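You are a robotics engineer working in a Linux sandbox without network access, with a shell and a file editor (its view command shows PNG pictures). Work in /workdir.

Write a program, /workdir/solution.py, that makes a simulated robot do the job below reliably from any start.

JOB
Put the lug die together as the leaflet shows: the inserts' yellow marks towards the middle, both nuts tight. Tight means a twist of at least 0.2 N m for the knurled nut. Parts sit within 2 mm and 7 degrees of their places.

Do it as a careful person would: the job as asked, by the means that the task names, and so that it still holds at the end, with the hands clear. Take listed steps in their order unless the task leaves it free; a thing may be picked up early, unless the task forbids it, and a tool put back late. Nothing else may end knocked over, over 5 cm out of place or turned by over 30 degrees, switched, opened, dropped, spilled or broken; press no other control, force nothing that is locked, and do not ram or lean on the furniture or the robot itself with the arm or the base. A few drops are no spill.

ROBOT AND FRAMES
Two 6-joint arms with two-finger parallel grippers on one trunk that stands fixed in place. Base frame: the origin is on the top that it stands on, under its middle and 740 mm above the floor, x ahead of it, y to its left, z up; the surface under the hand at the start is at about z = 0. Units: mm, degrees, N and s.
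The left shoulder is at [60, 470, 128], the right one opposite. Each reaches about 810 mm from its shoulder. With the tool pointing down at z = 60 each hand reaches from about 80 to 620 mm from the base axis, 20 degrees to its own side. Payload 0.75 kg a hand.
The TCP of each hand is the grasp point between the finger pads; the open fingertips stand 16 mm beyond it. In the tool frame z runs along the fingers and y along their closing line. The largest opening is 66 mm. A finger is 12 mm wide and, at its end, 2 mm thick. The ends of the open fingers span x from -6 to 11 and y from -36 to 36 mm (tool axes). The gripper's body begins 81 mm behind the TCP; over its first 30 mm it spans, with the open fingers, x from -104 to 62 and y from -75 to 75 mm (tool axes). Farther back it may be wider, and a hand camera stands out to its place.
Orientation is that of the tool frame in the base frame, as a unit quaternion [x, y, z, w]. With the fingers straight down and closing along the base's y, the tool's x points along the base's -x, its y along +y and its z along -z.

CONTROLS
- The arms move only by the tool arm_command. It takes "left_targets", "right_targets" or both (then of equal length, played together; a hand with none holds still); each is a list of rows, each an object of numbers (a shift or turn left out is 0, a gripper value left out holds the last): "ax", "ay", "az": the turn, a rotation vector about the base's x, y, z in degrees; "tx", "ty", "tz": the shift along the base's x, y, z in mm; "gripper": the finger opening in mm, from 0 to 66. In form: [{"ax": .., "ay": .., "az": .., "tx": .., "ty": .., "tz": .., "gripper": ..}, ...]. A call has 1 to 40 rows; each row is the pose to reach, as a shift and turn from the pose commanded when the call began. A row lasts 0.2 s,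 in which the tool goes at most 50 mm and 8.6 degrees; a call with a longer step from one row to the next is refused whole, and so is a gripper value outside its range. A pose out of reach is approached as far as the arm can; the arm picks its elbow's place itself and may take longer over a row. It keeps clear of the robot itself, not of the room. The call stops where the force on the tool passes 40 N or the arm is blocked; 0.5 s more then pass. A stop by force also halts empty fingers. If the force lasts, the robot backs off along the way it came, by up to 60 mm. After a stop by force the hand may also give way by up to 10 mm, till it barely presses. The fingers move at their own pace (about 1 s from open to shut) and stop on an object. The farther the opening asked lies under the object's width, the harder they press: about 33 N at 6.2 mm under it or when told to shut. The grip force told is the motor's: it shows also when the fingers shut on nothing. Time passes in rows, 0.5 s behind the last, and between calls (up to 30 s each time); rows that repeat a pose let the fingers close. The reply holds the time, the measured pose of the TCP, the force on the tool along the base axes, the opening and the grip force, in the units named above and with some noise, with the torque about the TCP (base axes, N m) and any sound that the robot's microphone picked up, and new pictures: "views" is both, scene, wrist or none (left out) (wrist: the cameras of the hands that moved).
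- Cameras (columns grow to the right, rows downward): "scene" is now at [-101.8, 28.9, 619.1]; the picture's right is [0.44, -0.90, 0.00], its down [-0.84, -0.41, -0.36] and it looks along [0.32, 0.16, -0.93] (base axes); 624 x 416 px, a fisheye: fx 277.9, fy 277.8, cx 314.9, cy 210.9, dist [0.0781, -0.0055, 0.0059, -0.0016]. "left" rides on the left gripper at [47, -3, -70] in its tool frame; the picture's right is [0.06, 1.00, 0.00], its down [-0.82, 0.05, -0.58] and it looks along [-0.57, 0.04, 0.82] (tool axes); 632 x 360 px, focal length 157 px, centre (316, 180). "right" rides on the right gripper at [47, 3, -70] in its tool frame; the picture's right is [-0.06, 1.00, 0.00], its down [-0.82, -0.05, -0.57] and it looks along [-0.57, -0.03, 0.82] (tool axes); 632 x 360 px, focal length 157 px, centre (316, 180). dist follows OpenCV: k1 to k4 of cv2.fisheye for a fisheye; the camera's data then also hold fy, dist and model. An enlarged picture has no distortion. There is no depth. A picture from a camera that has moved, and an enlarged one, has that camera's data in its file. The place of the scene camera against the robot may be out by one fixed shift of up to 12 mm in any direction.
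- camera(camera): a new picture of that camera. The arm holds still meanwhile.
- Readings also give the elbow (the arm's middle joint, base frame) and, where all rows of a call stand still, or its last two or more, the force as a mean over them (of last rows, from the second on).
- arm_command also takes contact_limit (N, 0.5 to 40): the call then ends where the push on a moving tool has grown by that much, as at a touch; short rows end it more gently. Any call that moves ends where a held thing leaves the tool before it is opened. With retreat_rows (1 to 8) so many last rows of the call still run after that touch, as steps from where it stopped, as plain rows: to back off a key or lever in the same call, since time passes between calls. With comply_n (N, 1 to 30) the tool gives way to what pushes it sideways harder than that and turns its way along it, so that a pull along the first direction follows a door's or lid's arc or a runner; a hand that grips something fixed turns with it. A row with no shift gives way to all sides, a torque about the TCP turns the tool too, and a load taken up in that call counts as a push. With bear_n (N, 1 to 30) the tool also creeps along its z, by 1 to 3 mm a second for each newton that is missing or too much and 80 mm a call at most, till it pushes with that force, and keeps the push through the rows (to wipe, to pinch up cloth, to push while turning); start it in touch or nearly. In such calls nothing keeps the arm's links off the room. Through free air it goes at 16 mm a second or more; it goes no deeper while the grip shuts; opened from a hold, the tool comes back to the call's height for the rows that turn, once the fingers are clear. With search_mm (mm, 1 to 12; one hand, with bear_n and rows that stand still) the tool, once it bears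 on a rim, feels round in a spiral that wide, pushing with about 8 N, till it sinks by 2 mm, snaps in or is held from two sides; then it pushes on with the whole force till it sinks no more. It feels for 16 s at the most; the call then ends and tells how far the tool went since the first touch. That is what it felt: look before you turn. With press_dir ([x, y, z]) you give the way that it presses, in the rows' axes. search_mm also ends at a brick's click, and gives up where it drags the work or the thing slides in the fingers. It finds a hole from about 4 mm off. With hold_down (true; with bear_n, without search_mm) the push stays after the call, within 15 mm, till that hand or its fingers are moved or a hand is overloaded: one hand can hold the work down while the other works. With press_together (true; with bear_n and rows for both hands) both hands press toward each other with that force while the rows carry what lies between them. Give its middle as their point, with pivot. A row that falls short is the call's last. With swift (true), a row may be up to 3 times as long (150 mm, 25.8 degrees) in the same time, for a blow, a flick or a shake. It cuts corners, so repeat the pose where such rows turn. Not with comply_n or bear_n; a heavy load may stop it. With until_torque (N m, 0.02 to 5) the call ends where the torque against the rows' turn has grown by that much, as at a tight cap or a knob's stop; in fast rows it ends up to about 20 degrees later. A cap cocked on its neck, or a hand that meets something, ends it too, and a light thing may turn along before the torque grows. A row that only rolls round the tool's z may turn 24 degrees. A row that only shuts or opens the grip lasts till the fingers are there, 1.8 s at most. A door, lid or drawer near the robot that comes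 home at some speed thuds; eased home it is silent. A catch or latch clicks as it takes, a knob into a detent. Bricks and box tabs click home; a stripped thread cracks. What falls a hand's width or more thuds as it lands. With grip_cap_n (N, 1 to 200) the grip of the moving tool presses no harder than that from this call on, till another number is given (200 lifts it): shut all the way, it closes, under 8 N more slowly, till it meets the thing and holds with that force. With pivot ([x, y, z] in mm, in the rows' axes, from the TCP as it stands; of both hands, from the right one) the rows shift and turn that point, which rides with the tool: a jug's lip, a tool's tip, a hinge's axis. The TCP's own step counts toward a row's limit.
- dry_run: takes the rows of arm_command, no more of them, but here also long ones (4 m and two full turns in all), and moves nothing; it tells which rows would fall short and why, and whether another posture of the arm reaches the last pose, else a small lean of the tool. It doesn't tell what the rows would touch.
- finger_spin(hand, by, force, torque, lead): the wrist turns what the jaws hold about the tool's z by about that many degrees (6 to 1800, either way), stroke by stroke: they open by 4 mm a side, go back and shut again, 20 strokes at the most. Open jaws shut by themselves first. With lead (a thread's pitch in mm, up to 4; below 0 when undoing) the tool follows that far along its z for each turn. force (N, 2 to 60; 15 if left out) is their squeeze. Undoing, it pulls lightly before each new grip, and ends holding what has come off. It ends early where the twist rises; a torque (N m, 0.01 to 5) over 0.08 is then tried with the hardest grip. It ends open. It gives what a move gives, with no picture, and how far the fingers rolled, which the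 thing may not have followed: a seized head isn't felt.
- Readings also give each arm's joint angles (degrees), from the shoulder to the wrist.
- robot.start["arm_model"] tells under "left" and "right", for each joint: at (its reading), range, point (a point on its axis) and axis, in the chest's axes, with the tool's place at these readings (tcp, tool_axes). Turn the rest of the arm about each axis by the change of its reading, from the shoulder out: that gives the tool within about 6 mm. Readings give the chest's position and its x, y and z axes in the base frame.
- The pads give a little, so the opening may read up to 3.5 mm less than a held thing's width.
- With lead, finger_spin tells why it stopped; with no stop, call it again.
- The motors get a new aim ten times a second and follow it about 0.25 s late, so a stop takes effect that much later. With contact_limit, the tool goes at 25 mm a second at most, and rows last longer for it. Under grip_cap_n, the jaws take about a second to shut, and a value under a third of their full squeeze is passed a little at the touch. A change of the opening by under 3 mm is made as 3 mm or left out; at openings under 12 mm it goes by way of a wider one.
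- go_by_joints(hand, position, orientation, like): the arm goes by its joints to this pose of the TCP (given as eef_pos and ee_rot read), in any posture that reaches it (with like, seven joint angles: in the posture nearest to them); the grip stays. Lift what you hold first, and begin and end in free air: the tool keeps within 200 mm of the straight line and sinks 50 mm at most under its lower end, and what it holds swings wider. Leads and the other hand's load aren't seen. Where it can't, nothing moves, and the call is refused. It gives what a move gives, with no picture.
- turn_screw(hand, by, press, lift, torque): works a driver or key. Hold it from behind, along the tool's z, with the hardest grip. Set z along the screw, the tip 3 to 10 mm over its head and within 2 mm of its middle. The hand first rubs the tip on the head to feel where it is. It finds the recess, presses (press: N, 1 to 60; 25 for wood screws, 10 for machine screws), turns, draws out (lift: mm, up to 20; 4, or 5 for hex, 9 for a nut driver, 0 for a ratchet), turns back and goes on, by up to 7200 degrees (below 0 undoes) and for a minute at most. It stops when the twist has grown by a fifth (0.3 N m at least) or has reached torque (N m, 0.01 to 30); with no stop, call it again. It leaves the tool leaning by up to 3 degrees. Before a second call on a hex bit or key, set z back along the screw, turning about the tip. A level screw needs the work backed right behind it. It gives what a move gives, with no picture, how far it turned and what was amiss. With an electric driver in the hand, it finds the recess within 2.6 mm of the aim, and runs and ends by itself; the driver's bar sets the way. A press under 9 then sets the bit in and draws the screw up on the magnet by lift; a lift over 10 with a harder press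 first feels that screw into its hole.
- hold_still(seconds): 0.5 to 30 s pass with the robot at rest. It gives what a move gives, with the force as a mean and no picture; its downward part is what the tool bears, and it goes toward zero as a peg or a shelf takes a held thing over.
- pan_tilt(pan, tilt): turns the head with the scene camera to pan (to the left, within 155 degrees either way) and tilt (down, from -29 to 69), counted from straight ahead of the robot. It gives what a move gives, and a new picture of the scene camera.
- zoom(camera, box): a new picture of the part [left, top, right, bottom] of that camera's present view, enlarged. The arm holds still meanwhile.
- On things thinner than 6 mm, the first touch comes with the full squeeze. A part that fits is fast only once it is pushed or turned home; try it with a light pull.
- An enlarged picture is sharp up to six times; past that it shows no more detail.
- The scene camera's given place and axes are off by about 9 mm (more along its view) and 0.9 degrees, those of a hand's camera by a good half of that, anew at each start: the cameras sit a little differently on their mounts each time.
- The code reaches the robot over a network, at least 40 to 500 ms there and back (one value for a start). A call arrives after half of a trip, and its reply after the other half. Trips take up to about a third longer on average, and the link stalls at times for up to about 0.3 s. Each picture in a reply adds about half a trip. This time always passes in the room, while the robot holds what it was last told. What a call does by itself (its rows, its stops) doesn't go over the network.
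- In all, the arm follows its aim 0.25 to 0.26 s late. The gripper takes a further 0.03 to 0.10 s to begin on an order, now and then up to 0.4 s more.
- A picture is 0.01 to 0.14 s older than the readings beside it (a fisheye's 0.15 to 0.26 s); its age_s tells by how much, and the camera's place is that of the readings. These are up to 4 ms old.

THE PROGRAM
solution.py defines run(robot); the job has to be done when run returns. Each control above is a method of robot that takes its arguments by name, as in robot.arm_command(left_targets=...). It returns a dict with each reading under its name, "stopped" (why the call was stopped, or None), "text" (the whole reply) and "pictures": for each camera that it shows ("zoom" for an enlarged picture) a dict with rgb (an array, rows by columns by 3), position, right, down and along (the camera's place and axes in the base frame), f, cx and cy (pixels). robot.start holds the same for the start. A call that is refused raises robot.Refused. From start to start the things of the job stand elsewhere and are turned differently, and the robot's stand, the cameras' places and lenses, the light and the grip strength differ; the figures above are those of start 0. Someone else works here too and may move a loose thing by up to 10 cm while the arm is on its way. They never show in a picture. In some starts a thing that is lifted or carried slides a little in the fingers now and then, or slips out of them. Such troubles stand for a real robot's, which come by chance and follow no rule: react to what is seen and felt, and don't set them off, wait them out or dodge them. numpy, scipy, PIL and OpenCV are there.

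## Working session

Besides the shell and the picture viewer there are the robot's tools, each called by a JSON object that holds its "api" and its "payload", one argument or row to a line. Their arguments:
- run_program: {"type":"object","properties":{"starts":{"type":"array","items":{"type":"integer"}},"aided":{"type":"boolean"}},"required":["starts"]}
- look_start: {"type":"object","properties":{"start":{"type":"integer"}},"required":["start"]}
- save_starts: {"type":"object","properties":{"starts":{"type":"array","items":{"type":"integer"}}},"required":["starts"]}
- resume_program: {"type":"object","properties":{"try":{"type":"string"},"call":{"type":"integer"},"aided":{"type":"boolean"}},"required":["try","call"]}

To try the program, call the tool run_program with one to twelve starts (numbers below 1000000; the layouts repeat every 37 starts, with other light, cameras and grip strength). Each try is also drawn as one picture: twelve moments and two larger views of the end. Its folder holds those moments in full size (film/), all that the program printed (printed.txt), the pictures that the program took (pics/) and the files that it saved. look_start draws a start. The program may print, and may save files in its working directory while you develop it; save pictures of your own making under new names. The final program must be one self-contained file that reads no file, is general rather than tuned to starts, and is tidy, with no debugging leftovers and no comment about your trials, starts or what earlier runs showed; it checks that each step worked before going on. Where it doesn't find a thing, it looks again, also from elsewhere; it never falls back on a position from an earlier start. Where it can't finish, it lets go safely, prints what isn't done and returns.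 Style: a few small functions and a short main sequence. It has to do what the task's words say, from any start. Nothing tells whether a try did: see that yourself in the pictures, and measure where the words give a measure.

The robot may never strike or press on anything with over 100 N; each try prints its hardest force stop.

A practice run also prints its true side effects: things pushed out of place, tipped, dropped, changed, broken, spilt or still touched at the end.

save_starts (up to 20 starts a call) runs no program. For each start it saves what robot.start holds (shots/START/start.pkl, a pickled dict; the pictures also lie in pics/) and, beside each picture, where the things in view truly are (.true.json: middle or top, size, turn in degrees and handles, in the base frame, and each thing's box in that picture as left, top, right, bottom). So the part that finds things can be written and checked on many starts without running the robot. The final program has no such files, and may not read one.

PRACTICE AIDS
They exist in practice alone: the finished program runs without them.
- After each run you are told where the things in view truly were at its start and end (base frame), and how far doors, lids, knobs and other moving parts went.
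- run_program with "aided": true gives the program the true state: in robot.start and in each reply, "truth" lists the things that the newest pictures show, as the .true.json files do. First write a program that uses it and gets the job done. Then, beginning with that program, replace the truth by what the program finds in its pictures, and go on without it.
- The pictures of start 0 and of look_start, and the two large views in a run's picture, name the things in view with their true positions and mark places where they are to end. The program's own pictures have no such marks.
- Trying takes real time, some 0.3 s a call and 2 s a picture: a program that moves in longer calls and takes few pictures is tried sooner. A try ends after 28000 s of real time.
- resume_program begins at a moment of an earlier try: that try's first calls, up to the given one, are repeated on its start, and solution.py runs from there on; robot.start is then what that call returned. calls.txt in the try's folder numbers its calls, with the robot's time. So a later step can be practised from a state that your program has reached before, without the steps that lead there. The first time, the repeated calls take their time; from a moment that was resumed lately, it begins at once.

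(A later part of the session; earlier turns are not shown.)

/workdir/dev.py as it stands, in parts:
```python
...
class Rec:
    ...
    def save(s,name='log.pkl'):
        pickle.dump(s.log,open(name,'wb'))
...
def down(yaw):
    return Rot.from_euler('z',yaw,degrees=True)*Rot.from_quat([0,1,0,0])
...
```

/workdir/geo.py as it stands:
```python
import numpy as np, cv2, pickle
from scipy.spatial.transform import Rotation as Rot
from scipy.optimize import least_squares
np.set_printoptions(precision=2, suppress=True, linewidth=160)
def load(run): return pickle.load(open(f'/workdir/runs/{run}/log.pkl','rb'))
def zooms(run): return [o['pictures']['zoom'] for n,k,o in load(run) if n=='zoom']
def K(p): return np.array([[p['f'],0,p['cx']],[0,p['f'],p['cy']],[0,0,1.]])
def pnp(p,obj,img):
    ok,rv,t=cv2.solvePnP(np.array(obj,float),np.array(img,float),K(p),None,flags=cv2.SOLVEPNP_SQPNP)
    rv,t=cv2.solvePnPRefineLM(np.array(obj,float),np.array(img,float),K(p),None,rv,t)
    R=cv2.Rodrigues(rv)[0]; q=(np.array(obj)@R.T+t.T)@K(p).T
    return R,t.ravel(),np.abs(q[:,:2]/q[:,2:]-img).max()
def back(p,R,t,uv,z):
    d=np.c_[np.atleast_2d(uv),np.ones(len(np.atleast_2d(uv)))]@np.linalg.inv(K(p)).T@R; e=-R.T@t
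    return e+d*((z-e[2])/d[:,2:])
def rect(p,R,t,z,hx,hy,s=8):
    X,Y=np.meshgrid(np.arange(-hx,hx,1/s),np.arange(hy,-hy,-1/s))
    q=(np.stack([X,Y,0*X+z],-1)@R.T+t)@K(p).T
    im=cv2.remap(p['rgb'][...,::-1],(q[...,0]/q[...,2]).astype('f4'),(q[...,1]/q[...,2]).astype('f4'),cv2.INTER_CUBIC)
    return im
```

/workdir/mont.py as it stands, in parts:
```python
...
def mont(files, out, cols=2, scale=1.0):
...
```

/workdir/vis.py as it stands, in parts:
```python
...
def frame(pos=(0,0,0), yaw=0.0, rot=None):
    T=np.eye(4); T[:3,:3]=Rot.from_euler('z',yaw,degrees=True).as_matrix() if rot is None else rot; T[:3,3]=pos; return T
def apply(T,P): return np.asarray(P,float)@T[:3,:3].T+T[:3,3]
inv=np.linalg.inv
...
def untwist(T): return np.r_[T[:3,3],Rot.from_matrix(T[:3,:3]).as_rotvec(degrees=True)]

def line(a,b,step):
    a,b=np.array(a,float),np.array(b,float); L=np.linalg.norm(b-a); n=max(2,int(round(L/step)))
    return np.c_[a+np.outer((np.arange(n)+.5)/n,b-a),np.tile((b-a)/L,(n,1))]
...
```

View /workdir/v/a.png

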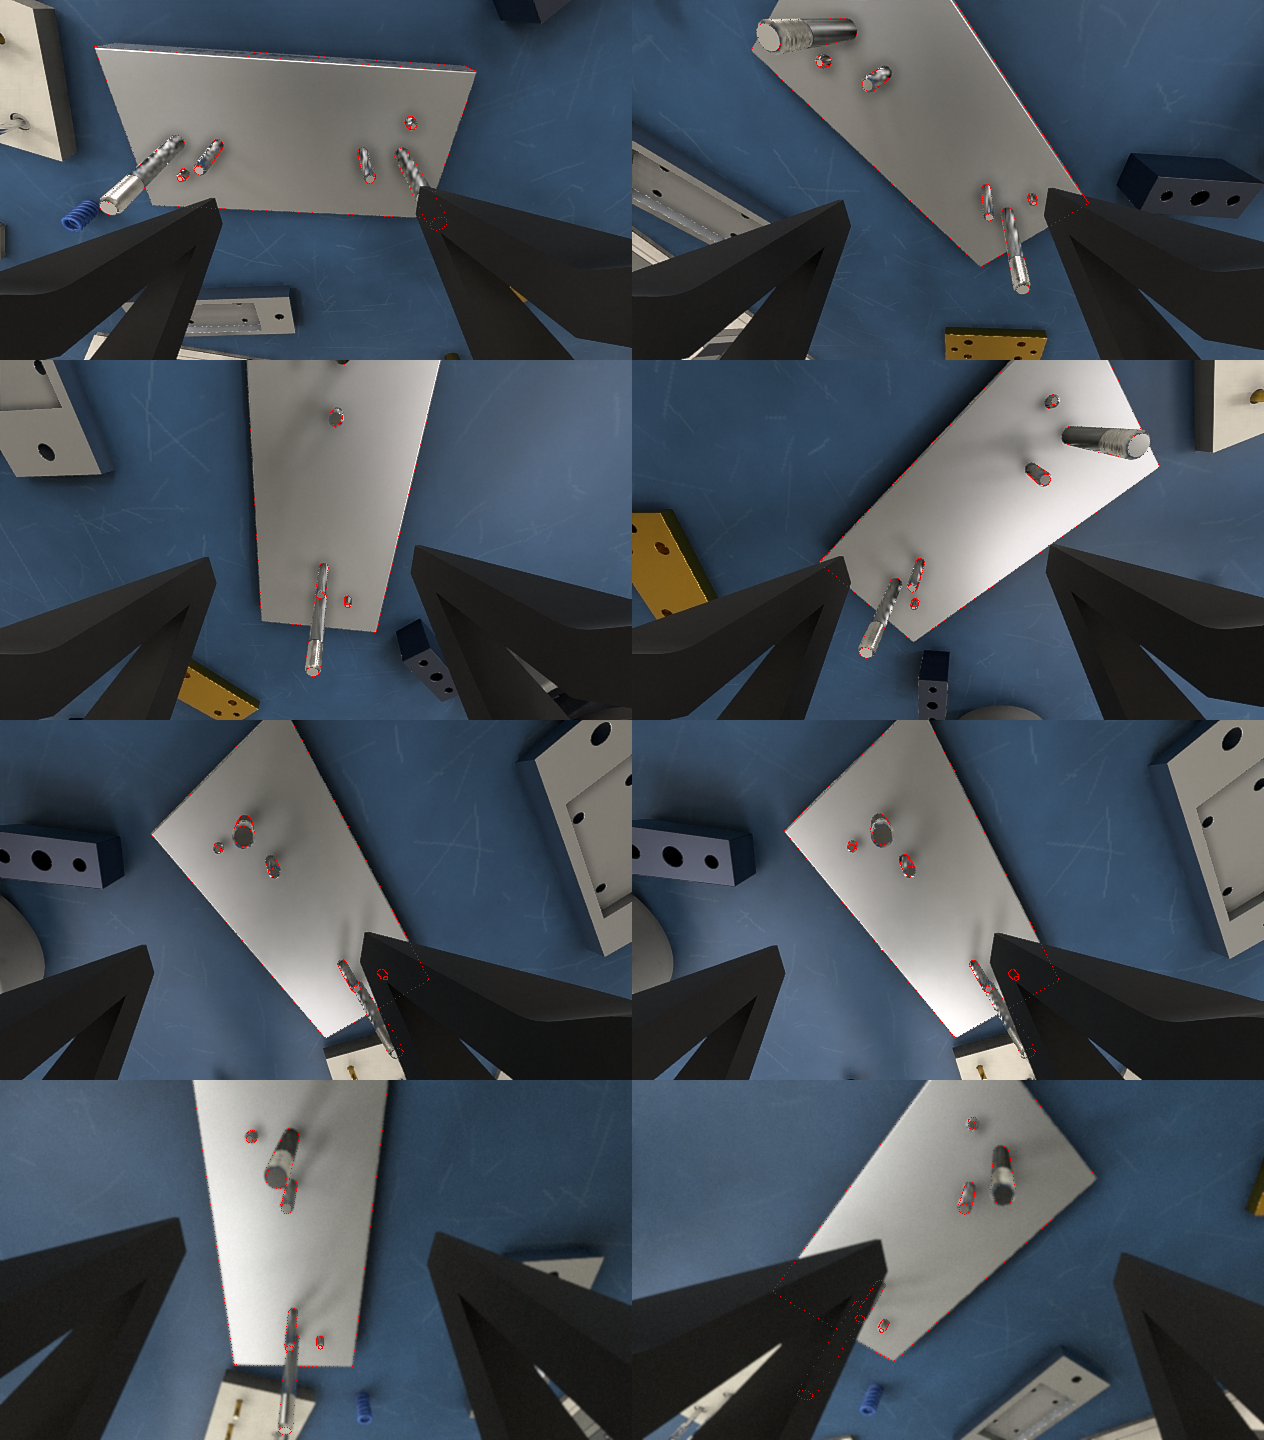

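```bash
cd /workdir; cat > kin.py <<'EOF'
from vis import *
J6=[0,1,3,4,5,6]
class Kin:
    def __init__(s,start,h):
        m=start['arm_model'][h]; s.h=h; ch=np.array(start['chest position'])
        s.at=np.array(m['at'])[J6]; s.pt=np.array(m['point'])[J6]+ch; s.ax=np.array(m['axis'])[J6]; s.ax/=np.linalg.norm(s.ax,axis=1,keepdims=True)
        s.home=frame(np.array(m['tcp'])+ch,rot=Rot.from_matrix(np.array(m['tool_axes']).T).as_matrix())
    def chain(s,q):
        T=np.eye(4); out=[]
        for R,p in zip(Rot.from_rotvec(s.ax*(q-s.at)[:,None],degrees=True).as_matrix(),s.pt):
            T=T@frame(p-R@p,rot=R); out.append(T)
        return out
    def fk(s,q): return s.chain(q)[-1]@s.home
    def ik(s,T,q):
        q=np.array(q,float)
        for i in range(20):
            C=s.chain(q); U=C[-1]@s.home; A=np.array([c[:3,:3]@a for c,a in zip(C,s.ax)]); P=np.array([apply(c,p) for c,p in zip(C,s.pt)])
            J=np.r_[np.radians(np.cross(A,U[:3,3]-P)).T,A.T]; e=np.r_[T[:3,3]-U[:3,3],untwist(T@inv(U))[3:]]
            d=np.linalg.solve(J,e); q+=d*min(1,20/np.abs(d).max())
            if np.abs(d).max()<1e-4: break
        return q
def rd(o,h): return frame(o[h+'_eef_pos'],rot=Rot.from_quat(o[h+'_ee_rot']).as_matrix()), np.array(o[h+'_joint angles'])[J6]
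EOF
cat > m2.py <<'EOF'
from geo import *; from kin import *
L=load('004_start0'); st=L[0][2]
for h in ('right','left'):
    k=Kin(st,h); E=[]
    for n,a,o in L:
        if h+'_eef_pos' in o:
            T,q=rd(o,h); E.append(np.r_[untwist(inv(T)@k.fk(q)),k.ik(T,q)-q])
    print(h,np.mean(E,0),np.std(E,0))
print([ (n,list(o.keys())) for n,a,o in L if n=='zoom'][0])
for run in ('003_start0','004_start0'):
  L=load(run); st=L[0][2]
  for h in ('right','left'):
    k=Kin(st,h); C,q=rd(st,h); print(run,h)
    for i,(n,a,o) in enumerate(L):
        if n=='arm_command' and h+'_targets' in a:
            r=a[h+'_targets'][-1]; C=frame(C[:3,3]+[r['tx'],r['ty'],r['tz']],rot=Rot.from_rotvec([r['ax'],r['ay'],r['az']],degrees=True).as_matrix()@C[:3,:3])
            T,q=rd(o,h); qm=k.ik(T,q); qc=k.ik(C,q)
            if (run[2]=='3' and i<42) or (run[2]=='4' and (i<20 or 75<i<100)): print(i,'q',qm,'cmd-q',qc-qm,o[h+'_wrist_force'])
EOF
python3 m2.py
```

```text
right [ 0.09 -0.12  0.11  0.01  0.01  0.01  0.03  0.05 -0.08 -0.    0.03  0.01] [0.23 0.33 0.32 0.06 0.07 0.06 0.06 0.05 0.06 0.06 0.07 0.08]
left [-0.07 -0.05 -0.1   0.01 -0.02 -0.01 -0.   -0.    0.02 -0.01 -0.01 -0.01] [0.16 0.19 0.21 0.04 0.05 0.05 0.04 0.03 0.04 0.05 0.06 0.06]
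('zoom', ['stopped', 'text', '1.85 times; it has an f, cx and cy of its own', 'pictures', 'real'])
003_start0 right
1 q [68.45 15.22 81.49 -0.3  83.91 52.45] cmd-q [-0.22  0.58 -1.43  0.34  0.25 -0.27] [-2.9, -10.2, -3.7]
2 q [68.4  15.97 79.85 -0.05 83.9  52.37] cmd-q [-0.38  0.44 -1.24  0.43  0.52 -0.45] [-4.5, -10.1, -3.0]
3 q [68.25 16.05 79.74  0.11 83.88 52.2 ] cmd-q [-0.39  0.19 -0.92  0.36  0.8  -0.46] [-1.1, -2.1, 0.5]
4 q [68.03 16.   79.87  0.39 84.23 52.07] cmd-q [-0.18 -0.   -0.72 -0.    0.73 -0.35] [-0.1, 2.4, 1.2]
5 q [67.95 16.02 79.82  0.34 84.35 52.  ] cmd-q [-0.23  0.05 -0.79  0.06  0.64 -0.4 ] [0.0, -0.6, 0.7]
6 q [67.8  16.02 79.89  0.34 84.3  51.84] cmd-q [-0.19  0.13 -0.96  0.06  0.73 -0.36] [-1.8, -3.2, -0.8]
7 q [67.59 16.04 79.84  0.33 84.33 51.64] cmd-q [-0.11  0.19 -1.03  0.06  0.74 -0.28] [-1.7, -3.2, -0.7]
8 q [67.57 16.06 79.82  0.33 84.33 51.61] cmd-q [-0.2   0.25 -1.12  0.06  0.77 -0.38] [-1.4, -2.2, 0.0]
9 q [67.34 16.09 79.74  0.33 84.37 51.38] cmd-q [-0.09  0.29 -1.16  0.06  0.77 -0.26] [-1.8, -5.2, -1.7]
10 q [67.27 16.05 79.82  0.33 84.33 51.32] cmd-q [-0.14  0.41 -1.36  0.06  0.85 -0.32] [-2.5, -4.8, -1.4]
11 q [67.26 16.06 79.8   0.33 84.35 51.3 ] cmd-q [-0.01  0.33 -1.21  0.06  0.79 -0.18] [-2.0, -5.1, -1.2]
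12 q [67.27 16.07 79.78  0.33 84.36 51.32] cmd-q [ 0.09  0.24 -1.08  0.06  0.74 -0.08] [-1.4, -3.9, -1.9]
13 q [67.36 16.07 79.75  0.33 84.38 51.29] cmd-q [ 0.12  0.16 -0.94  0.06  0.68  0.06] [-0.5, -1.4, 0.4]
14 q [67.49 16.08 79.73  0.33 84.4  51.42] cmd-q [ 0.12  0.08 -0.8   0.06  0.63  0.06] [-0.6, 0.1, 0.1]
15 q [67.62 16.06 79.79  0.33 84.35 51.56] cmd-q [ 0.1   0.02 -0.75  0.06  0.64  0.04] [0.7, -0.6, 0.5]
16 q [67.65 16.17 79.65  0.38 84.54 51.58] cmd-q [ 0.2  -0.17 -0.5   0.02  0.41  0.14] [1.4, 2.1, 2.9]
17 q [67.76 16.12 79.76  0.38 84.48 51.69] cmd-q [ 0.13  0.07 -0.88  0.02  0.56  0.08] [-0.4, -2.9, 0.3]
18 q [67.84 16.14 79.71  0.38 84.51 51.77] cmd-q [ 0.11  0.24 -1.12  0.02  0.62  0.05] [-3.1, -10.4, -3.5]
19 q [67.93 16.18 79.6   0.38 84.58 51.86] cmd-q [ 0.06  0.38 -1.27  0.02  0.64  0.  ] [-3.6, -9.8, -3.9]
20 q [67.95 16.27 79.28  0.34 84.66 51.89] cmd-q [ 0.09  0.48 -1.23  0.06  0.65  0.03] [-4.3, -11.3, -4.2]
21 q [67.91 16.46 78.98  0.43 84.83 51.83] cmd-q [ 0.18  0.48 -1.21 -0.04  0.57  0.13] [-5.0, -10.7, -4.5]
22 q [67.99 16.71 78.55  0.43 85.   51.91] cmd-q [ 0.15  0.42 -1.07 -0.04  0.49  0.1 ] [-3.2, -10.5, -4.7]
23 q [67.98 16.75 78.47  0.43 85.04 51.91] cmd-q [ 0.11  0.19 -0.7  -0.04  0.36  0.05] [-1.2, -1.3, 1.6]
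24 q [67.98 16.74 78.56  0.43 84.96 51.91] cmd-q [ 0.06  0.01 -0.52 -0.04  0.35  0.01] [1.9, 4.9, 3.0]
25 q [68.04 16.69 78.66  0.34 84.84 51.97] cmd-q [-0.04 -0.13 -0.34  0.06  0.38 -0.1 ] [1.6, 3.8, 3.4]
26 q [68.02 16.68 78.83  0.38 84.84 51.96] cmd-q [-0.08 -0.31 -0.23  0.02  0.29 -0.14] [2.3, 5.7, 4.1]
27 q [67.96 16.7  79.17  0.36 84.74 51.9 ] cmd-q [-0.07 -0.52 -0.29  0.03  0.3  -0.13] [3.2, 7.3, 2.4]
28 q [67.97 16.75 79.14  0.3  84.82 51.79] cmd-q [-0.12 -0.75  0.01  0.09  0.13 -0.07] [2.6, 5.8, 2.3]
29 q [67.97 16.71 79.24  0.3  84.77 51.8 ] cmd-q [-0.13 -0.73 -0.26  0.09  0.37 -0.08] [2.3, 5.3, 1.3]
30 q [68.   16.66 79.27  0.19 84.98 51.95] cmd-q [-0.16 -0.69 -0.46  0.2   0.34 -0.23] [1.1, 0.9, -2.3]
31 q [68.   16.66 79.26  0.19 85.   51.95] cmd-q [-0.16 -0.71 -0.61  0.2   0.51 -0.23] [1.4, 0.3, -1.8]
32 q [68.06 16.71 79.2   0.22 85.41 52.  ] cmd-q [-0.21 -0.78 -0.72  0.17  0.28 -0.28] [-0.4, -3.0, -3.4]
33 q [68.06 16.73 79.12  0.22 85.47 52.01] cmd-q [-0.22 -0.81 -0.81  0.17  0.4  -0.28] [-0.3, -1.8, -3.4]
34 q [68.04 16.65 79.17  0.16 85.61 51.99] cmd-q [-0.19 -0.74 -1.03  0.23  0.45 -0.26] [-1.9, -3.0, -4.2]
35 q [68.03 16.67 79.08  0.16 85.68 51.98] cmd-q [-0.18 -0.75 -0.77  0.23  0.2  -0.26] [0.7, 0.2, -1.1]
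36 q [68.01 16.68 79.04  0.22 85.6  51.96] cmd-q [-0.16 -0.74 -0.56  0.18  0.09 -0.23] [1.4, 4.9, 1.5]
37 q [68.02 16.63 79.08  0.17 85.45 51.97] cmd-q [-0.17 -0.69 -0.43  0.22  0.06 -0.25] [1.7, 4.6, 1.5]
38 q [68.01 16.55 79.26  0.19 85.1  51.96] cmd-q [-0.16 -0.59 -0.45  0.2   0.22 -0.24] [3.7, 8.7, 4.0]
39 q [68.02 16.53 79.32  0.19 85.07 51.97] cmd-q [-0.17 -0.55 -0.33  0.2   0.07 -0.24] [1.7, 6.0, 2.5]
40 q [68.02 16.55 79.49  0.19 84.87 51.85] cmd-q [-0.17 -0.55 -0.35  0.2   0.09 -0.13] [3.3, 7.9, 4.3]
41 q [67.88 16.56 80.38  0.58 83.53 51.78] cmd-q [-0.21 -1.21 -0.28  0.2   0.19 -0.28] [3.2, 10.6, 2.8]
003_start0 left
004_start0 right
1 q [69.25 15.9  91.1  -0.3  73.37 53.3 ] cmd-q [ 0.04  0.8  -1.65  0.33  0.5  -0.07] [-2.5, -9.7, -2.2]
2 q [69.52 17.06 89.1  -0.07 73.82 53.51] cmd-q [-0.2   0.45 -1.32  0.44  0.57 -0.35] [-3.6, -10.4, -1.8]
4 q [64.44 21.97 77.38  0.2  80.66 48.38] cmd-q [-0.27  0.53 -1.35  0.29  0.6  -0.36] [-6.3, -11.2, -2.7]
5 q [64.27 22.1  77.07  0.13 80.93 48.22] cmd-q [-0.23  0.32 -0.83  0.19  0.22 -0.32] [-3.6, -5.2, -0.8]
7 q [67.89 18.14 89.82  0.7  73.89  7.07] cmd-q [ 0.19 -1.79 -0.18 -0.35  0.07 -0.2 ] [5.2, 11.1, -0.5]
8 q [68.22 16.05 90.45  0.36 73.43  6.73] cmd-q [ 0.38 -1.77 -0.23 -0.71  0.23  0.42] [4.0, 10.2, 0.8]
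10 q [67.87 22.38 74.54 -0.21 81.71  6.51] cmd-q [ 0.11  0.86 -1.83 -0.46  0.61  0.33] [-5.7, -10.4, -4.1]
11 q [67.57 25.09 72.61 -0.09 82.41  6.51] cmd-q [ 0.18  0.58 -1.52 -0.37  0.51  0.41] [-5.2, -12.8, -3.5]
13 q [ 67.12  18.46  88.97   0.65  74.22 -38.39] cmd-q [ 0.32 -1.76 -0.1  -0.63 -0.3  -0.03] [4.6, 11.8, 0.5]
14 q [ 67.31  16.46  89.74  -0.    73.95 -39.  ] cmd-q [ 0.44 -1.8   0.03 -0.66 -0.51  0.34] [4.9, 11.3, 1.0]
16 q [ 71.32  21.42  76.39  -0.27  80.74 -35.2 ] cmd-q [ 0.37  0.25 -1.   -0.56  0.02  0.69] [-2.9, -11.4, -3.4]
17 q [ 71.4   23.35  75.25  -0.06  81.33 -34.9 ] cmd-q [ 0.21  0.14 -0.81 -0.52  0.05  0.77] [-4.9, -11.1, -2.4]
19 q [ 66.8   20.    86.66   0.63  75.18 -83.62] cmd-q [ 0.11 -2.47  0.94 -0.54 -1.1  -0.05] [4.9, 10.5, -1.4]
76 q [ 81.58 -13.15 122.07  -0.09  73.33  -8.44] cmd-q [ -81.4    82.45 -108.08   -0.29   23.01  -54.59] [-0.8, 0.5, -5.5]
77 q [ 31.98 -21.33 105.71  -1.21  94.54  31.37] cmd-q [ -37.05   88.21 -107.02    0.74   17.5   -17.29] [-5.8, -2.2, -6.1]
004_start0 left
78 q [40.53 12.08 89.43  0.13 78.86  0.83] cmd-q [-0.23  1.31 -1.94 -0.01  0.42 -0.72] [-8.0, 6.5, -2.6]
79 q [40.61 19.54 97.19 -0.15 62.63  0.39] cmd-q [-0.52  1.14 -0.6   0.15 -0.07 -0.84] [0.7, -2.0, 4.4]
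80 q [40.29 19.7  98.61 -0.09 61.51 -0.06] cmd-q [-0.5   1.   -0.73  0.23  0.43 -0.51] [2.6, -1.8, 4.0]
82 q [40.11 15.27 88.49  0.03 78.72 -0.19] cmd-q [-0.29 -1.15 -1.34  0.18  0.75  0.01] [-1.1, -0.4, -5.5]
83 q [26.13  6.63 95.19 -1.7  78.14 53.39] cmd-q [-0.39 -1.49  0.55  0.43 -0.17 -0.12] [9.4, -5.6, 1.8]
84 q [ 24.99   9.18 107.72  -0.63  61.84  52.64] cmd-q [-0.24  0.7   0.53  1.18 -1.03 -0.81] [1.0, -0.8, 4.6]
85 q [ 24.95  11.49 108.03   0.25  60.36  51.74] cmd-q [-0.01  0.86 -0.26  0.98 -0.25 -0.47] [1.3, -1.1, 2.8]
87 q [25.2   7.84 98.57  0.11 75.91 52.08] cmd-q [-0.04 -1.32 -0.8   0.8   0.17 -0.16] [-0.3, 0.6, -5.8]
88 q [ 37.47  -5.46 109.32   0.9   75.59  32.04] cmd-q [ 0.31 -1.02  0.72  0.59 -0.67 -0.62] [6.9, -5.9, 2.2]
89 q [ 38.88   1.4  123.52   0.25  53.58  32.26] cmd-q [-0.22  1.11  0.42  0.5  -0.96 -0.89] [2.7, -0.1, 4.6]
90 q [ 38.55   3.55 123.72  -0.    52.93  31.85] cmd-q [-0.42  1.17 -0.31  0.52 -0.45 -0.45] [-2.6, 1.6, 1.6]
92 q [ 38.18  -3.48 112.     0.04  73.33  32.04] cmd-q [-0.25 -1.15 -0.46  0.42  0.2   0.  ] [-0.9, 0.1, -5.2]
93 q [ 40.38  -6.45 111.64   2.06  76.14 -55.22] cmd-q [ 0.63 -1.03  0.28 -0.62 -0.21  0.19] [4.9, -2.8, -1.7]
94 q [ 41.69  -0.26 125.66   0.54  53.54 -55.16] cmd-q [ 0.91  0.83  0.31 -1.38 -0.97  1.61] [2.4, -1.3, 4.1]
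95 q [ 41.94   1.58 126.13  -0.06  52.43 -54.4 ] cmd-q [ 0.91  1.08 -0.5  -1.36 -0.5   1.93] [-2.9, 2.3, 1.8]
97 q [ 42.33  -5.53 114.03  -0.33  73.23 -53.45] cmd-q [ 0.51 -1.08 -0.59 -0.82  0.06  0.77] [0.4, 0.3, -6.5]
98 q [55.49  8.67 92.2  -1.89 79.84 30.61] cmd-q [ 0.13  0.49 -0.55  0.19  0.02  0.32] [-4.1, 8.0, -4.4]
99 q [ 55.5   15.19 104.1   -0.61  60.49  31.04] cmd-q [-0.51  0.78  0.12  0.86 -0.69 -1.01] [1.9, -2.1, 3.5]
```

```bash
cd /workdir; cat >> dev.py <<'EOF'
from kin import *
class A:
    def __init__(s,r,h):
        s.r=r; s.h=h; s.k=Kin(r.start,h); s.C,s.c=rd(r.start,h); s.read(r.start)
    def read(s,o):
        s.T,q=rd(o,s.h); s.q=s.k.ik(s.T,q); s.o=o
    def play(s,poses,grip=None,**k):
        R=[]
        for P in poses:
            rv=untwist(P@inv(s.C))[3:]; d=P[:3,3]-s.C[:3,3]
            R.append(dict(zip('tx ty tz ax ay az'.split(),map(float,np.r_[d,rv]))))
            if grip is not None: R[-1]['gripper']=grip
        o=s.r.arm_command(**{s.h+'_targets':R},**k); s.C=poses[-1]; s.c=s.k.ik(s.C,s.q); s.read(o); o['c']=s.c.copy(); o['q']=s.q.copy(); return o
    def to(s,T,step=35,**k):
        rv=untwist(T@inv(s.C))[3:]; d=T[:3,3]-s.C[:3,3]; n=int(max(1,np.ceil(np.linalg.norm(d)/step),np.ceil(np.linalg.norm(rv)/7)))
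        return s.play([frame(s.C[:3,3]+d*i/n,rot=Rot.from_rotvec(rv*i/n,degrees=True).as_matrix()@s.C[:3,:3]) for i in range(1,n+1)],**k)
    def joints(s,cs,**k): return s.play([s.k.fk(c) for c in cs],**k)
def dn(p,yaw): return frame(p,rot=down(yaw).as_matrix())
EOF
cat > solution.py <<'EOF'
import sys, os
sys.path.insert(0,'/workdir')
from dev import *
def run(robot):
    r=Rec(robot)
    for h,p in (('right',(230,-60,150)),('left',(250,230,100))):
        a=A(r,h); a.to(dn(p,10)); c0=a.c.copy()
        for i in range(5): a.joints([c0])
        for i in range(3):
            o=r.hold_still(seconds=2); a.read(o); o['c']=a.c; o['q']=a.q
        amp=np.array([1,2,2,1.5,1.5,1.5])
        for f in [.125*i for i in list(range(1,9))+list(range(7,-9,-1))+list(range(-7,1))]:
            a.joints([c0+amp*f*np.array([1,1,-1,1,1,1])])
        for sg in (1,-1):
            a.joints([c0+sg*amp*np.array([1,1,-1,1,1,1])*1.2])
            for i in range(4): a.joints([a.c])
            a.joints([c0]); a.joints([c0])
        a.to(dn((300,p[1]*0+(-350 if h=='right' else 350),250),0))
    r.save()
EOF
```

```text
(no output)
```

{"api": "run_program", "payload": {
  "starts": [0]
}}

```text
start 0: the program ran to its end; ended at 142 s after 112 calls; force stops 0; side effects: none; picture: runs/005_start0/film.png
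truly, at the start (base frame, mm): die base middle [222.0, -64.0, 43.0], turned 106.0 degrees; spacer rail middle [396.0, 303.0, 17.0], turned 27.0 degrees; spacer rail middle [105.0, 20.0, 17.0], turned -118.0 degrees; ejector plate middle [270.0, 154.0, 5.0], turned 155.0 degrees; ejector pin middle [257.0, -207.0, 32.0], turned -92.0 degrees; ejector pin middle [256.0, -240.0, 32.0], turned -92.0 degrees; return spring middle [100.0, -193.0, 12.0], turned -45.0 degrees; return spring middle [316.0, -187.0, 12.0], turned 5.0 degrees; holder plate middle [402.0, -91.0, 7.0], turned 112.0 degrees; runner block middle [26.0, 202.0, 8.0], turned 173.0 degrees; cavity insert middle [211.0, 307.0, 8.0], turned -34.0 degrees; cavity insert middle [290.0, 274.0, 8.0], turned -6.0 degrees; sprue cone middle [65.0, -290.0, 15.0], turned -135.0 degrees; washer middle [366.0, -280.0, 15.0], turned -105.0 degrees; washer middle [353.0, -328.0, 15.0], turned -105.0 degrees; knurled nut middle [404.0, 178.0, 11.0], turned 163.0 degrees
truly, at the end (base frame, mm): die base middle [222.0, -64.0, 43.0], turned 106.0 degrees; spacer rail middle [396.0, 303.0, 17.0], turned 27.0 degrees; spacer rail middle [105.0, 20.0, 17.0], turned -118.0 degrees; ejector plate middle [270.0, 154.0, 5.0], turned 155.0 degrees; ejector pin middle [257.0, -207.0, 32.0], turned -92.0 degrees; ejector pin middle [256.0, -240.0, 32.0], turned -92.0 degrees; ejector pin middle [255.0, -273.0, 32.0], turned -92.0 degrees; ejector pin middle [254.0, -306.0, 32.0], turned -92.0 degrees; return spring middle [100.0, -193.0, 12.0], turned -45.0 degrees; return spring middle [316.0, -187.0, 12.0], turned 5.0 degrees; holder plate middle [402.0, -91.0, 7.0], turned 112.0 degrees; runner block middle [26.0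, 202.0, 8.0], turned 173.0 degrees; cavity insert middle [211.0, 307.0, 8.0], turned -34.0 degrees; cavity insert middle [290.0, 274.0, 8.0], turned -6.0 degrees; core pin middle [217.0, -205.0, 17.0], turned -92.0 degrees; core pin middle [216.0, -238.0, 17.0], turned -92.0 degrees
```

```bash
cd /workdir; python3 -c "import matplotlib; print(matplotlib.__version__)"; cat > plot.py <<'EOF'
import numpy as np, cv2
def plot(series,title='',w=420,h=260,lines=True):
    im=np.full((h,w,3),255,np.uint8); X=np.concatenate([np.ravel(s[0]) for s in series]); Y=np.concatenate([np.ravel(s[1]) for s in series])
    x0,x1,y0,y1=X.min(),X.max()+1e-9,Y.min(),Y.max()+1e-9
    f=lambda x,y:(int(40+(x-x0)/(x1-x0)*(w-50)),int(h-20-(y-y0)/(y1-y0)*(h-40)))
    if y0<0<y1: cv2.line(im,f(x0,0),f(x1,0),(200,200,200))
    if x0<0<x1: cv2.line(im,f(0,y0),f(0,y1),(200,200,200))
    for k,(x,y) in enumerate(series):
        c=[(200,0,0),(0,0,220),(0,150,0),(150,0,150),(0,140,200),(90,90,90)][k%6]; P=[f(a,b) for a,b in zip(x,y)]
        for i,p in enumerate(P):
            cv2.circle(im,p,2,c,-1)
            if i and lines: cv2.line(im,P[i-1],p,c,1,cv2.LINE_AA)
    for t,p in ((title,(50,12)),('%.2f'%y1,(0,24)),('%.2f'%y0,(0,h-20)),('%.2f'%x0,(35,h-5)),('%.2f'%x1,(w-50,h-5))): cv2.putText(im,t,p,0,.38,(0,0,0),1,cv2.LINE_AA)
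    return im
EOF
cat > m3.py <<'EOF'
from geo import *; from kin import *; from plot import plot; from mont import mont
L=load('005_start0'); st=L[0][2]; ims=[]
for h,S in (('right',L[1:56]),('left',L[57:112])):
    k=Kin(st,h); t=np.array([o['time_s'] for n,a,o in S]); c=np.array([o['c'] for n,a,o in S]); q=np.array([o['q'] for n,a,o in S]); tau=[]
    for n,a,o in S:
        C=k.chain(o['q']); U=C[-1]@k.home; A=np.array([c_[:3,:3]@a_ for c_,a_ in zip(C,k.ax)]); P=np.array([apply(c_,p) for c_,p in zip(C,k.pt)])
        tau.append(np.cross(A,U[:3,3]-P)@o[h+'_wrist_force']/1000+A@o[h+'_torque'])
    tau=np.array(tau)
    for j in range(6):
        ims.append(plot([(t,c[:,j]-c[0,j]),(t,q[:,j]-c[0,j])],f'{h} j{j}'))
    print(h,c[0])
    for j in range(6): print(j,np.polyfit(c[:,j]-q[:,j],tau[:,j],1),np.std(tau[:,j]),np.corrcoef(c[:,j]-q[:,j],tau[:,j])[0,1])
mont(ims,'v/a.png',3)
EOF
python3 m3.py
```

```text
right [67.47 17.65 81.18  0.04 81.19 57.41]
0 [-0.9  -0.13] 0.25188392295646994 -0.39140428045432174
1 [0.33 0.42] 0.6365287372520314 0.5115321950111227
2 [-4.51 -3.29] 2.705463809992699 -0.8682737293199587
3 [-0.47  0.12] 0.14958560731794096 -0.6228695606426495
4 [ 4.85 -1.36] 1.7597839375144757 0.7532946753586437
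5 [-0.1  -0.02] 0.031456775567652515 -0.6408803209238246
left [ 51.57  -4.36 120.44   0.05  63.94  61.5 ]
0 [-0.63 -0.33] 0.23138237148434632 -0.5911972171864812
1 [0.35 0.12] 0.5607140056323783 0.4389007436618496
2 [-4.78  0.35] 2.4831736367677126 -0.8959524914441499
3 [-0.59  0.51] 0.2023937540145863 -0.5588728436973043
4 [2.92 2.  ] 1.194423226615828 0.788120324637645
5 [-0.13 -0.12] 0.05123415200747224 -0.7008925434742516Traceback (most recent call last):
  File "<string>", line 1, in <module>
    import matplotlib; print(matplotlib.__version__)
    ^^^^^^^^^^^^^^^^^
ModuleNotFoundError: No module named 'matplotlib'
```

View /workdir/v/a.png

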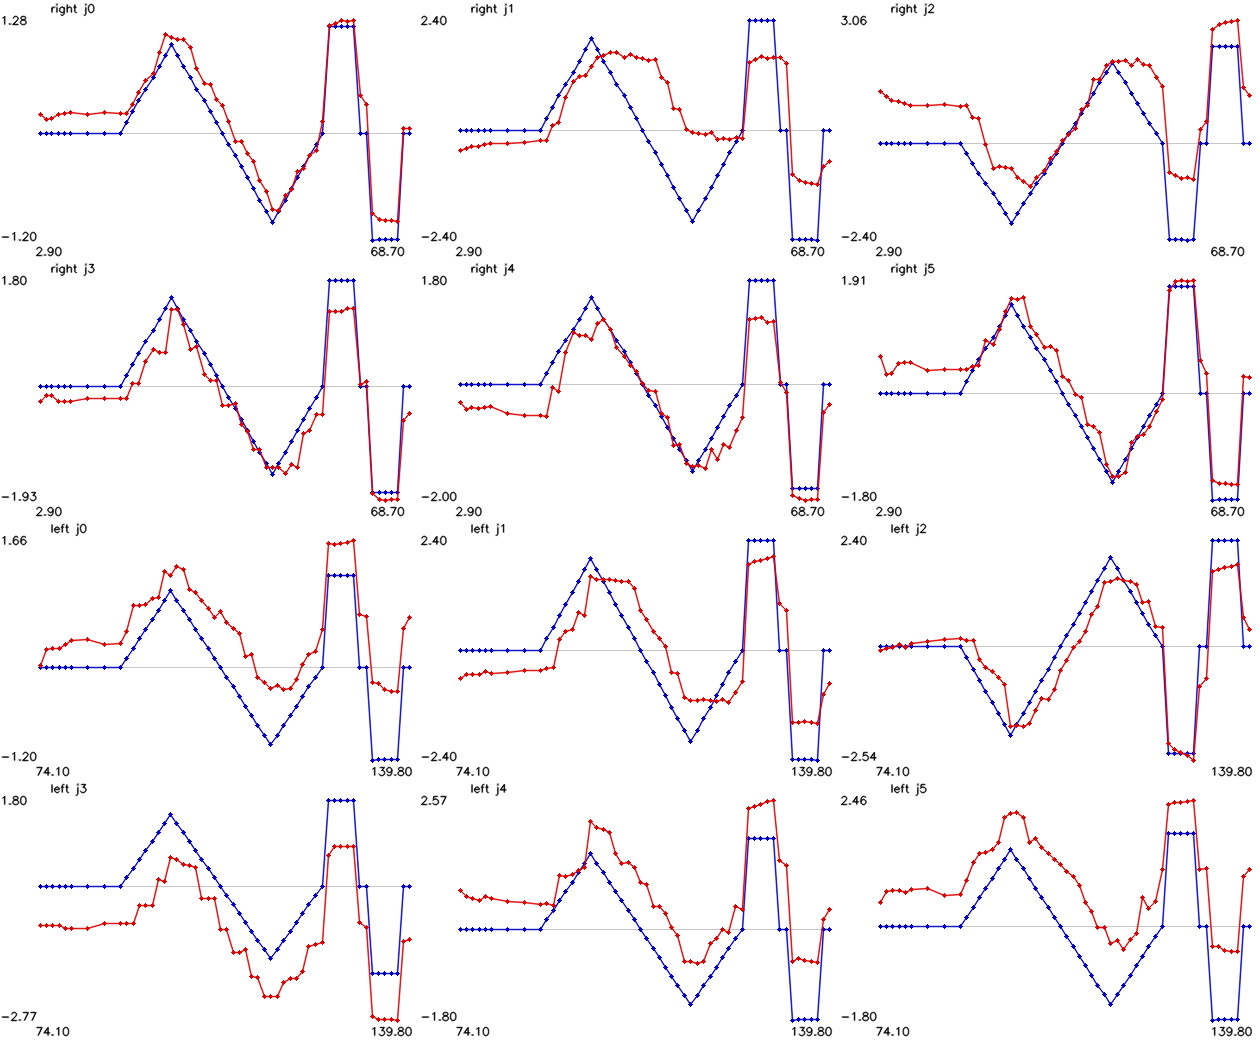

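```bash
cd /workdir; cat > m3.py <<'EOF'
from geo import *; from kin import *
L=load('005_start0'); st=L[0][2]
for h,S in (('left',L[57:112]),):
    k=Kin(st,h); c0=S[0][2]['c']
    for n,a,o in S:
        T,q=rd(o,h); C=k.fk(o['c'])
        print('%.1f'%o['time_s'],'%.2f'%(o['c']-c0)[0],np.round(q-c0,1),T[:3,3]-C[:3,3],o[h+'_wrist_force'],o[h+'_torque'],[x for x in o['text'].split('\n') if not x.startswith(('left','right','chest','head','time'))])
EOF
python3 m3.py
```

```text
74.1 0.00 [ 0.  -0.6 -0.  -0.8  0.8  0.6] [0.7 3.  3.7] [-0.4, 0.2, 3.4] [0.23, 0.12, -0.02] []
75.2 -0.00 [ 0.3 -0.5 -0.  -0.8  0.7  0.7] [-0.1  2.2  3.1] [0.9, 1.1, 3.7] [0.19, 0.15, -0.02] []
76.3 -0.00 [ 0.3 -0.5 -0.  -0.8  0.7  0.7] [-0.2  2.2  2.9] [0.4, 1.5, 2.7] [0.21, 0.17, -0.03] []
77.5 0.00 [ 0.3 -0.5  0.1 -0.8  0.7  0.7] [-0.3  2.3  2.7] [-0.8, 1.2, 2.7] [0.21, 0.14, -0.03] []
78.6 -0.00 [ 0.3 -0.5  0.1 -0.8  0.6  0.7] [-0.3  2.3  2.6] [-0.3, 1.0, 2.4] [0.14, 0.11, -0.01] []
79.7 -0.00 [ 0.3 -0.4  0.1 -0.8  0.6  0.7] [-0.7  2.3  2.4] [-0.7, 1.0, 2.2] [0.12, 0.11, -0.02] []
82.6 -0.00 [ 0.3 -0.4  0.1 -0.8  0.6  0.7] [-0.8  2.3  2.1] [-0.4, 1.4, 0.8] [0.15, 0.09, 0.03] []
85.5 -0.00 [ 0.4 -0.4  0.1 -0.8  0.6  0.8] [-0.9  2.5  1.7] [0.4, 1.4, 2.9] [0.12, 0.07, -0.02] []
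88.4 -0.00 [ 0.4 -0.4  0.2 -0.8  0.5  0.8] [-1.   2.5  1.5] [0.3, 1.4, 1.8] [0.11, 0.05, -0.04] []
89.5 0.12 [ 0.5 -0.3  0.2 -0.8  0.5  1. ] [-0.93  3.11  1.76] [-1.5, 3.5, 1.1] [0.09, 0.06, 0.0] []
90.7 0.25 [ 0.9 -0.3  0.1 -0.8  0.5  1.3] [-1.76  3.21  1.72] [-2.9, 5.5, -2.3] [-0.08, -0.03, 0.01] []
91.8 0.37 [ 0.8  0.3 -0.2 -0.4  1.1  1.4] [-1.98  3.72  0.69] [-4.8, 6.6, -3.5] [-0.18, -0.22, -0.04] []
92.9 0.50 [ 0.8  0.4 -0.4 -0.4  1.1  1.4] [-0.89  4.22  0.65] [-4.2, 7.4, -2.7] [-0.19, -0.19, -0.07] []
94.0 0.63 [ 0.9  0.5 -0.5 -0.4  1.1  1.6] [-0.4   5.03  1.02] [-3.7, 6.2, -1.6] [-0.15, -0.17, -0.07] []
95.1 0.75 [ 0.9  0.8 -0.6  0.2  1.2  1.7] [-1.    4.93 -0.11] [-4.7, 6.5, -2.0] [-0.13, -0.21, -0.09] []
96.2 0.88 [ 1.2  0.9 -0.9  0.2  1.3  2.1] [-1.29  4.64  1.06] [-5.1, 6.5, -3.1] [-0.17, -0.21, -0.08] []
97.3 1.00 [ 1.3  1.6 -1.7  0.6  2.1  2.4] [-0.58  3.64  1.23] [-4.0, 6.9, -2.1] [-0.22, -0.21, -0.04] []
98.4 0.88 [ 1.4  1.6 -1.8  0.6  2.1  2.4] [-1.39  1.84  1.26] [-2.7, 3.6, -1.6] [-0.1, -0.09, -0.01] []
99.5 0.75 [ 1.4  1.6 -1.8  0.4  2.   2.2] [-1.4   0.63  1.19] [1.3, -2.2, 2.4] [0.19, 0.22, 0.08] []
100.6 0.63 [ 1.1  1.6 -1.8  0.4  2.   1.9] [-1.    0.33  0.72] [0.7, -2.6, 1.7] [0.0, 0.09, 0.06] []
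101.7 0.50 [ 1.   1.6 -1.4  0.3  1.6  1.8] [-1.39 -0.58 -0.65] [4.3, -7.4, 1.6] [0.16, 0.21, 0.05] []
102.8 0.38 [ 1.   1.6 -1.2 -0.3  1.4  1.8] [-0.48  0.32 -2.01] [4.7, -8.3, 1.0] [0.16, 0.2, 0.05] []
104.0 0.25 [ 0.9  1.6 -1.1 -0.3  1.3  1.6] [-0.56 -0.69 -2.08] [4.6, -6.4, 1.1] [0.15, 0.22, 0.06] []
105.1 0.13 [ 0.7  1.5 -1.  -0.3  1.3  1.4] [-1.23 -0.79 -2.54] [5.4, -8.5, 1.0] [0.17, 0.17, 0.06] []
106.2 0.00 [ 0.7  0.9 -0.5 -0.8  1.   1.2] [-1.2 -0.2 -2.1] [4.7, -7.9, 1.3] [0.17, 0.26, 0.06] []
107.3 -0.12 [ 0.6  0.7 -0.3 -0.8  0.9  1.1] [-1.86 -0.21 -2.26] [5.4, -7.7, 0.9] [0.21, 0.22, 0.03] []
108.4 -0.25 [ 0.5  0.5 -0.  -1.3  0.5  0.9] [-0.92 -0.31 -2.41] [4.9, -7.5, 0.3] [0.17, 0.26, 0.07] []
109.5 -0.37 [ 0.4  0.3  0.2 -1.3  0.4  0.8] [-1.67 -0.82 -2.37] [5.7, -8.0, 0.5] [0.15, 0.2, 0.07] []
110.6 -0.50 [ 0.1  0.2  0.3 -1.3  0.4  0.5] [-1.51 -0.72 -2.62] [5.0, -7.4, 1.3] [0.18, 0.25, 0.09] []
111.7 -0.62 [ 0.1 -0.4  0.7 -1.7  0.1  0.3] [-1.35 -0.33 -1.47] [5.0, -7.9, 1.1] [0.19, 0.2, 0.08] []
112.8 -0.75 [-0.1 -0.4  0.9 -1.8 -0.1 -0. ] [-0.98 -0.23 -2.32] [5.6, -8.1, -0.3] [0.15, 0.19, 0.06] []
114.0 -0.87 [-0.1 -0.9  1.4 -2.2 -0.6 -0. ] [-0.91  0.26 -2.17] [4.9, -6.7, 0.1] [0.2, 0.21, 0.07] []
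115.1 -1.00 [-0.2 -1.   1.5 -2.3 -0.6 -0.3] [-1.23 -0.64 -2.21] [5.1, -6.6, -0.5] [0.1, 0.16, 0.07] []
116.2 -0.88 [-0.2 -1.   1.5 -2.3 -0.6 -0.3] [-1.01  0.66 -2.27] [3.0, -4.6, -0.7] [0.08, 0.15, 0.03] []
117.3 -0.75 [-0.2 -1.   1.5 -2.  -0.6 -0.4] [-0.98  1.57 -2.12] [1.3, -1.4, -2.7] [-0.04, -0.1, -0.02] []
118.5 -0.62 [-0.2 -1.   1.5 -1.9 -0.3 -0.1] [-1.35  3.57 -1.77] [-1.3, 2.9, -3.6] [-0.18, -0.23, -0.04] []
119.6 -0.50 [-0.1 -1.   1.4 -1.9 -0.2  0.1] [-1.21  4.38 -1.22] [-1.7, 4.4, -3.5] [-0.19, -0.23, -0.06] []
120.8 -0.37 [ 0.1 -1.   1.  -1.8 -0.   0.7] [-0.77  3.48  0.63] [-3.0, 6.6, -3.3] [-0.17, -0.22, -0.09] []
121.8 -0.25 [ 0.2 -1.   1.  -1.2  0.1  0.5] [-2.02  3.29  0.99] [-5.4, 5.1, -2.6] [-0.09, -0.17, -0.04] []
123.1 -0.12 [ 0.2 -0.9  0.5 -1.1  0.4  0.5] [-0.86  3.29  2.64] [-4.9, 6.6, -4.0] [-0.15, -0.21, -0.04] []
124.2 -0.00 [ 0.5 -0.6  0.4 -1.1  0.4  1.2] [-1.4  3.4  1.6] [-3.6, 6.7, -1.6] [-0.14, -0.2, -0.04] []
125.3 1.20 [ 1.6  1.9 -2.1  0.8  2.4  2.4] [-0.89  3.43  1.81] [-4.4, 7.2, -2.0] [-0.16, -0.22, -0.06] []
126.4 1.20 [ 1.6  2.  -2.3  0.9  2.5  2.4] [-0.89  2.63  2.11] [-4.0, 7.2, -2.4] [-0.16, -0.21, -0.11] []
127.5 1.20 [ 1.6  2.1 -2.4  0.9  2.6  2.4] [-0.79  2.43  2.31] [-3.8, 6.5, -2.8] [-0.14, -0.17, -0.05] []
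128.7 1.20 [ 1.6  2.1 -2.4  0.9  2.6  2.4] [-0.69  2.13  2.51] [-3.1, 5.8, -2.1] [-0.2, -0.18, -0.02] []
129.8 1.20 [ 1.6  2.1 -2.5  0.9  2.6  2.4] [-0.59  1.73  2.61] [-3.4, 5.7, -2.0] [-0.17, -0.16, -0.06] []
130.9 0.00 [ 0.7  1.1 -0.9 -0.7  1.4  1.2] [-1.1 -0.8 -1.1] [4.6, -7.2, 0.2] [0.17, 0.2, 0.07] []
132.0 0.00 [ 0.6  0.9 -0.7 -0.8  1.3  1.2] [-1.1 -0.  -1.2] [4.3, -6.6, 0.5] [0.17, 0.23, 0.06] []
133.1 -1.20 [-0.2 -1.5  1.7 -2.7 -0.6 -0.3] [-2.04 -1.33 -0.94] [4.3, -6.7, 1.6] [0.13, 0.21, 0.05] []
134.2 -1.20 [-0.2 -1.5  1.8 -2.7 -0.6 -0.3] [-2.04 -0.83 -1.14] [4.8, -7.2, 1.3] [0.15, 0.18, 0.04] []
135.3 -1.20 [-0.2 -1.6  1.9 -2.7 -0.6 -0.3] [-1.74 -0.53 -1.34] [4.3, -7.1, -0.2] [0.12, 0.21, 0.07] []
136.5 -1.20 [-0.3 -1.6  1.9 -2.7 -0.6 -0.3] [-1.74 -0.33 -1.44] [4.3, -6.7, 0.8] [0.14, 0.17, 0.03] []
137.6 -1.20 [-0.3 -1.6  1.9 -2.7 -0.7 -0.3] [-1.84 -0.23 -1.44] [4.1, -5.9, 0.8] [0.11, 0.18, 0.03] []
138.7 -0.00 [ 0.5 -0.8  0.6 -1.1  0.3  1.1] [-1.8  3.7  2. ] [-4.9, 5.9, -2.2] [-0.17, -0.22, -0.06] []
139.8 -0.00 [ 0.6 -0.6  0.4 -1.   0.4  1.1] [-2.   2.5  2.1] [-4.8, 7.1, -2.9] [-0.15, -0.23, -0.03] []
```

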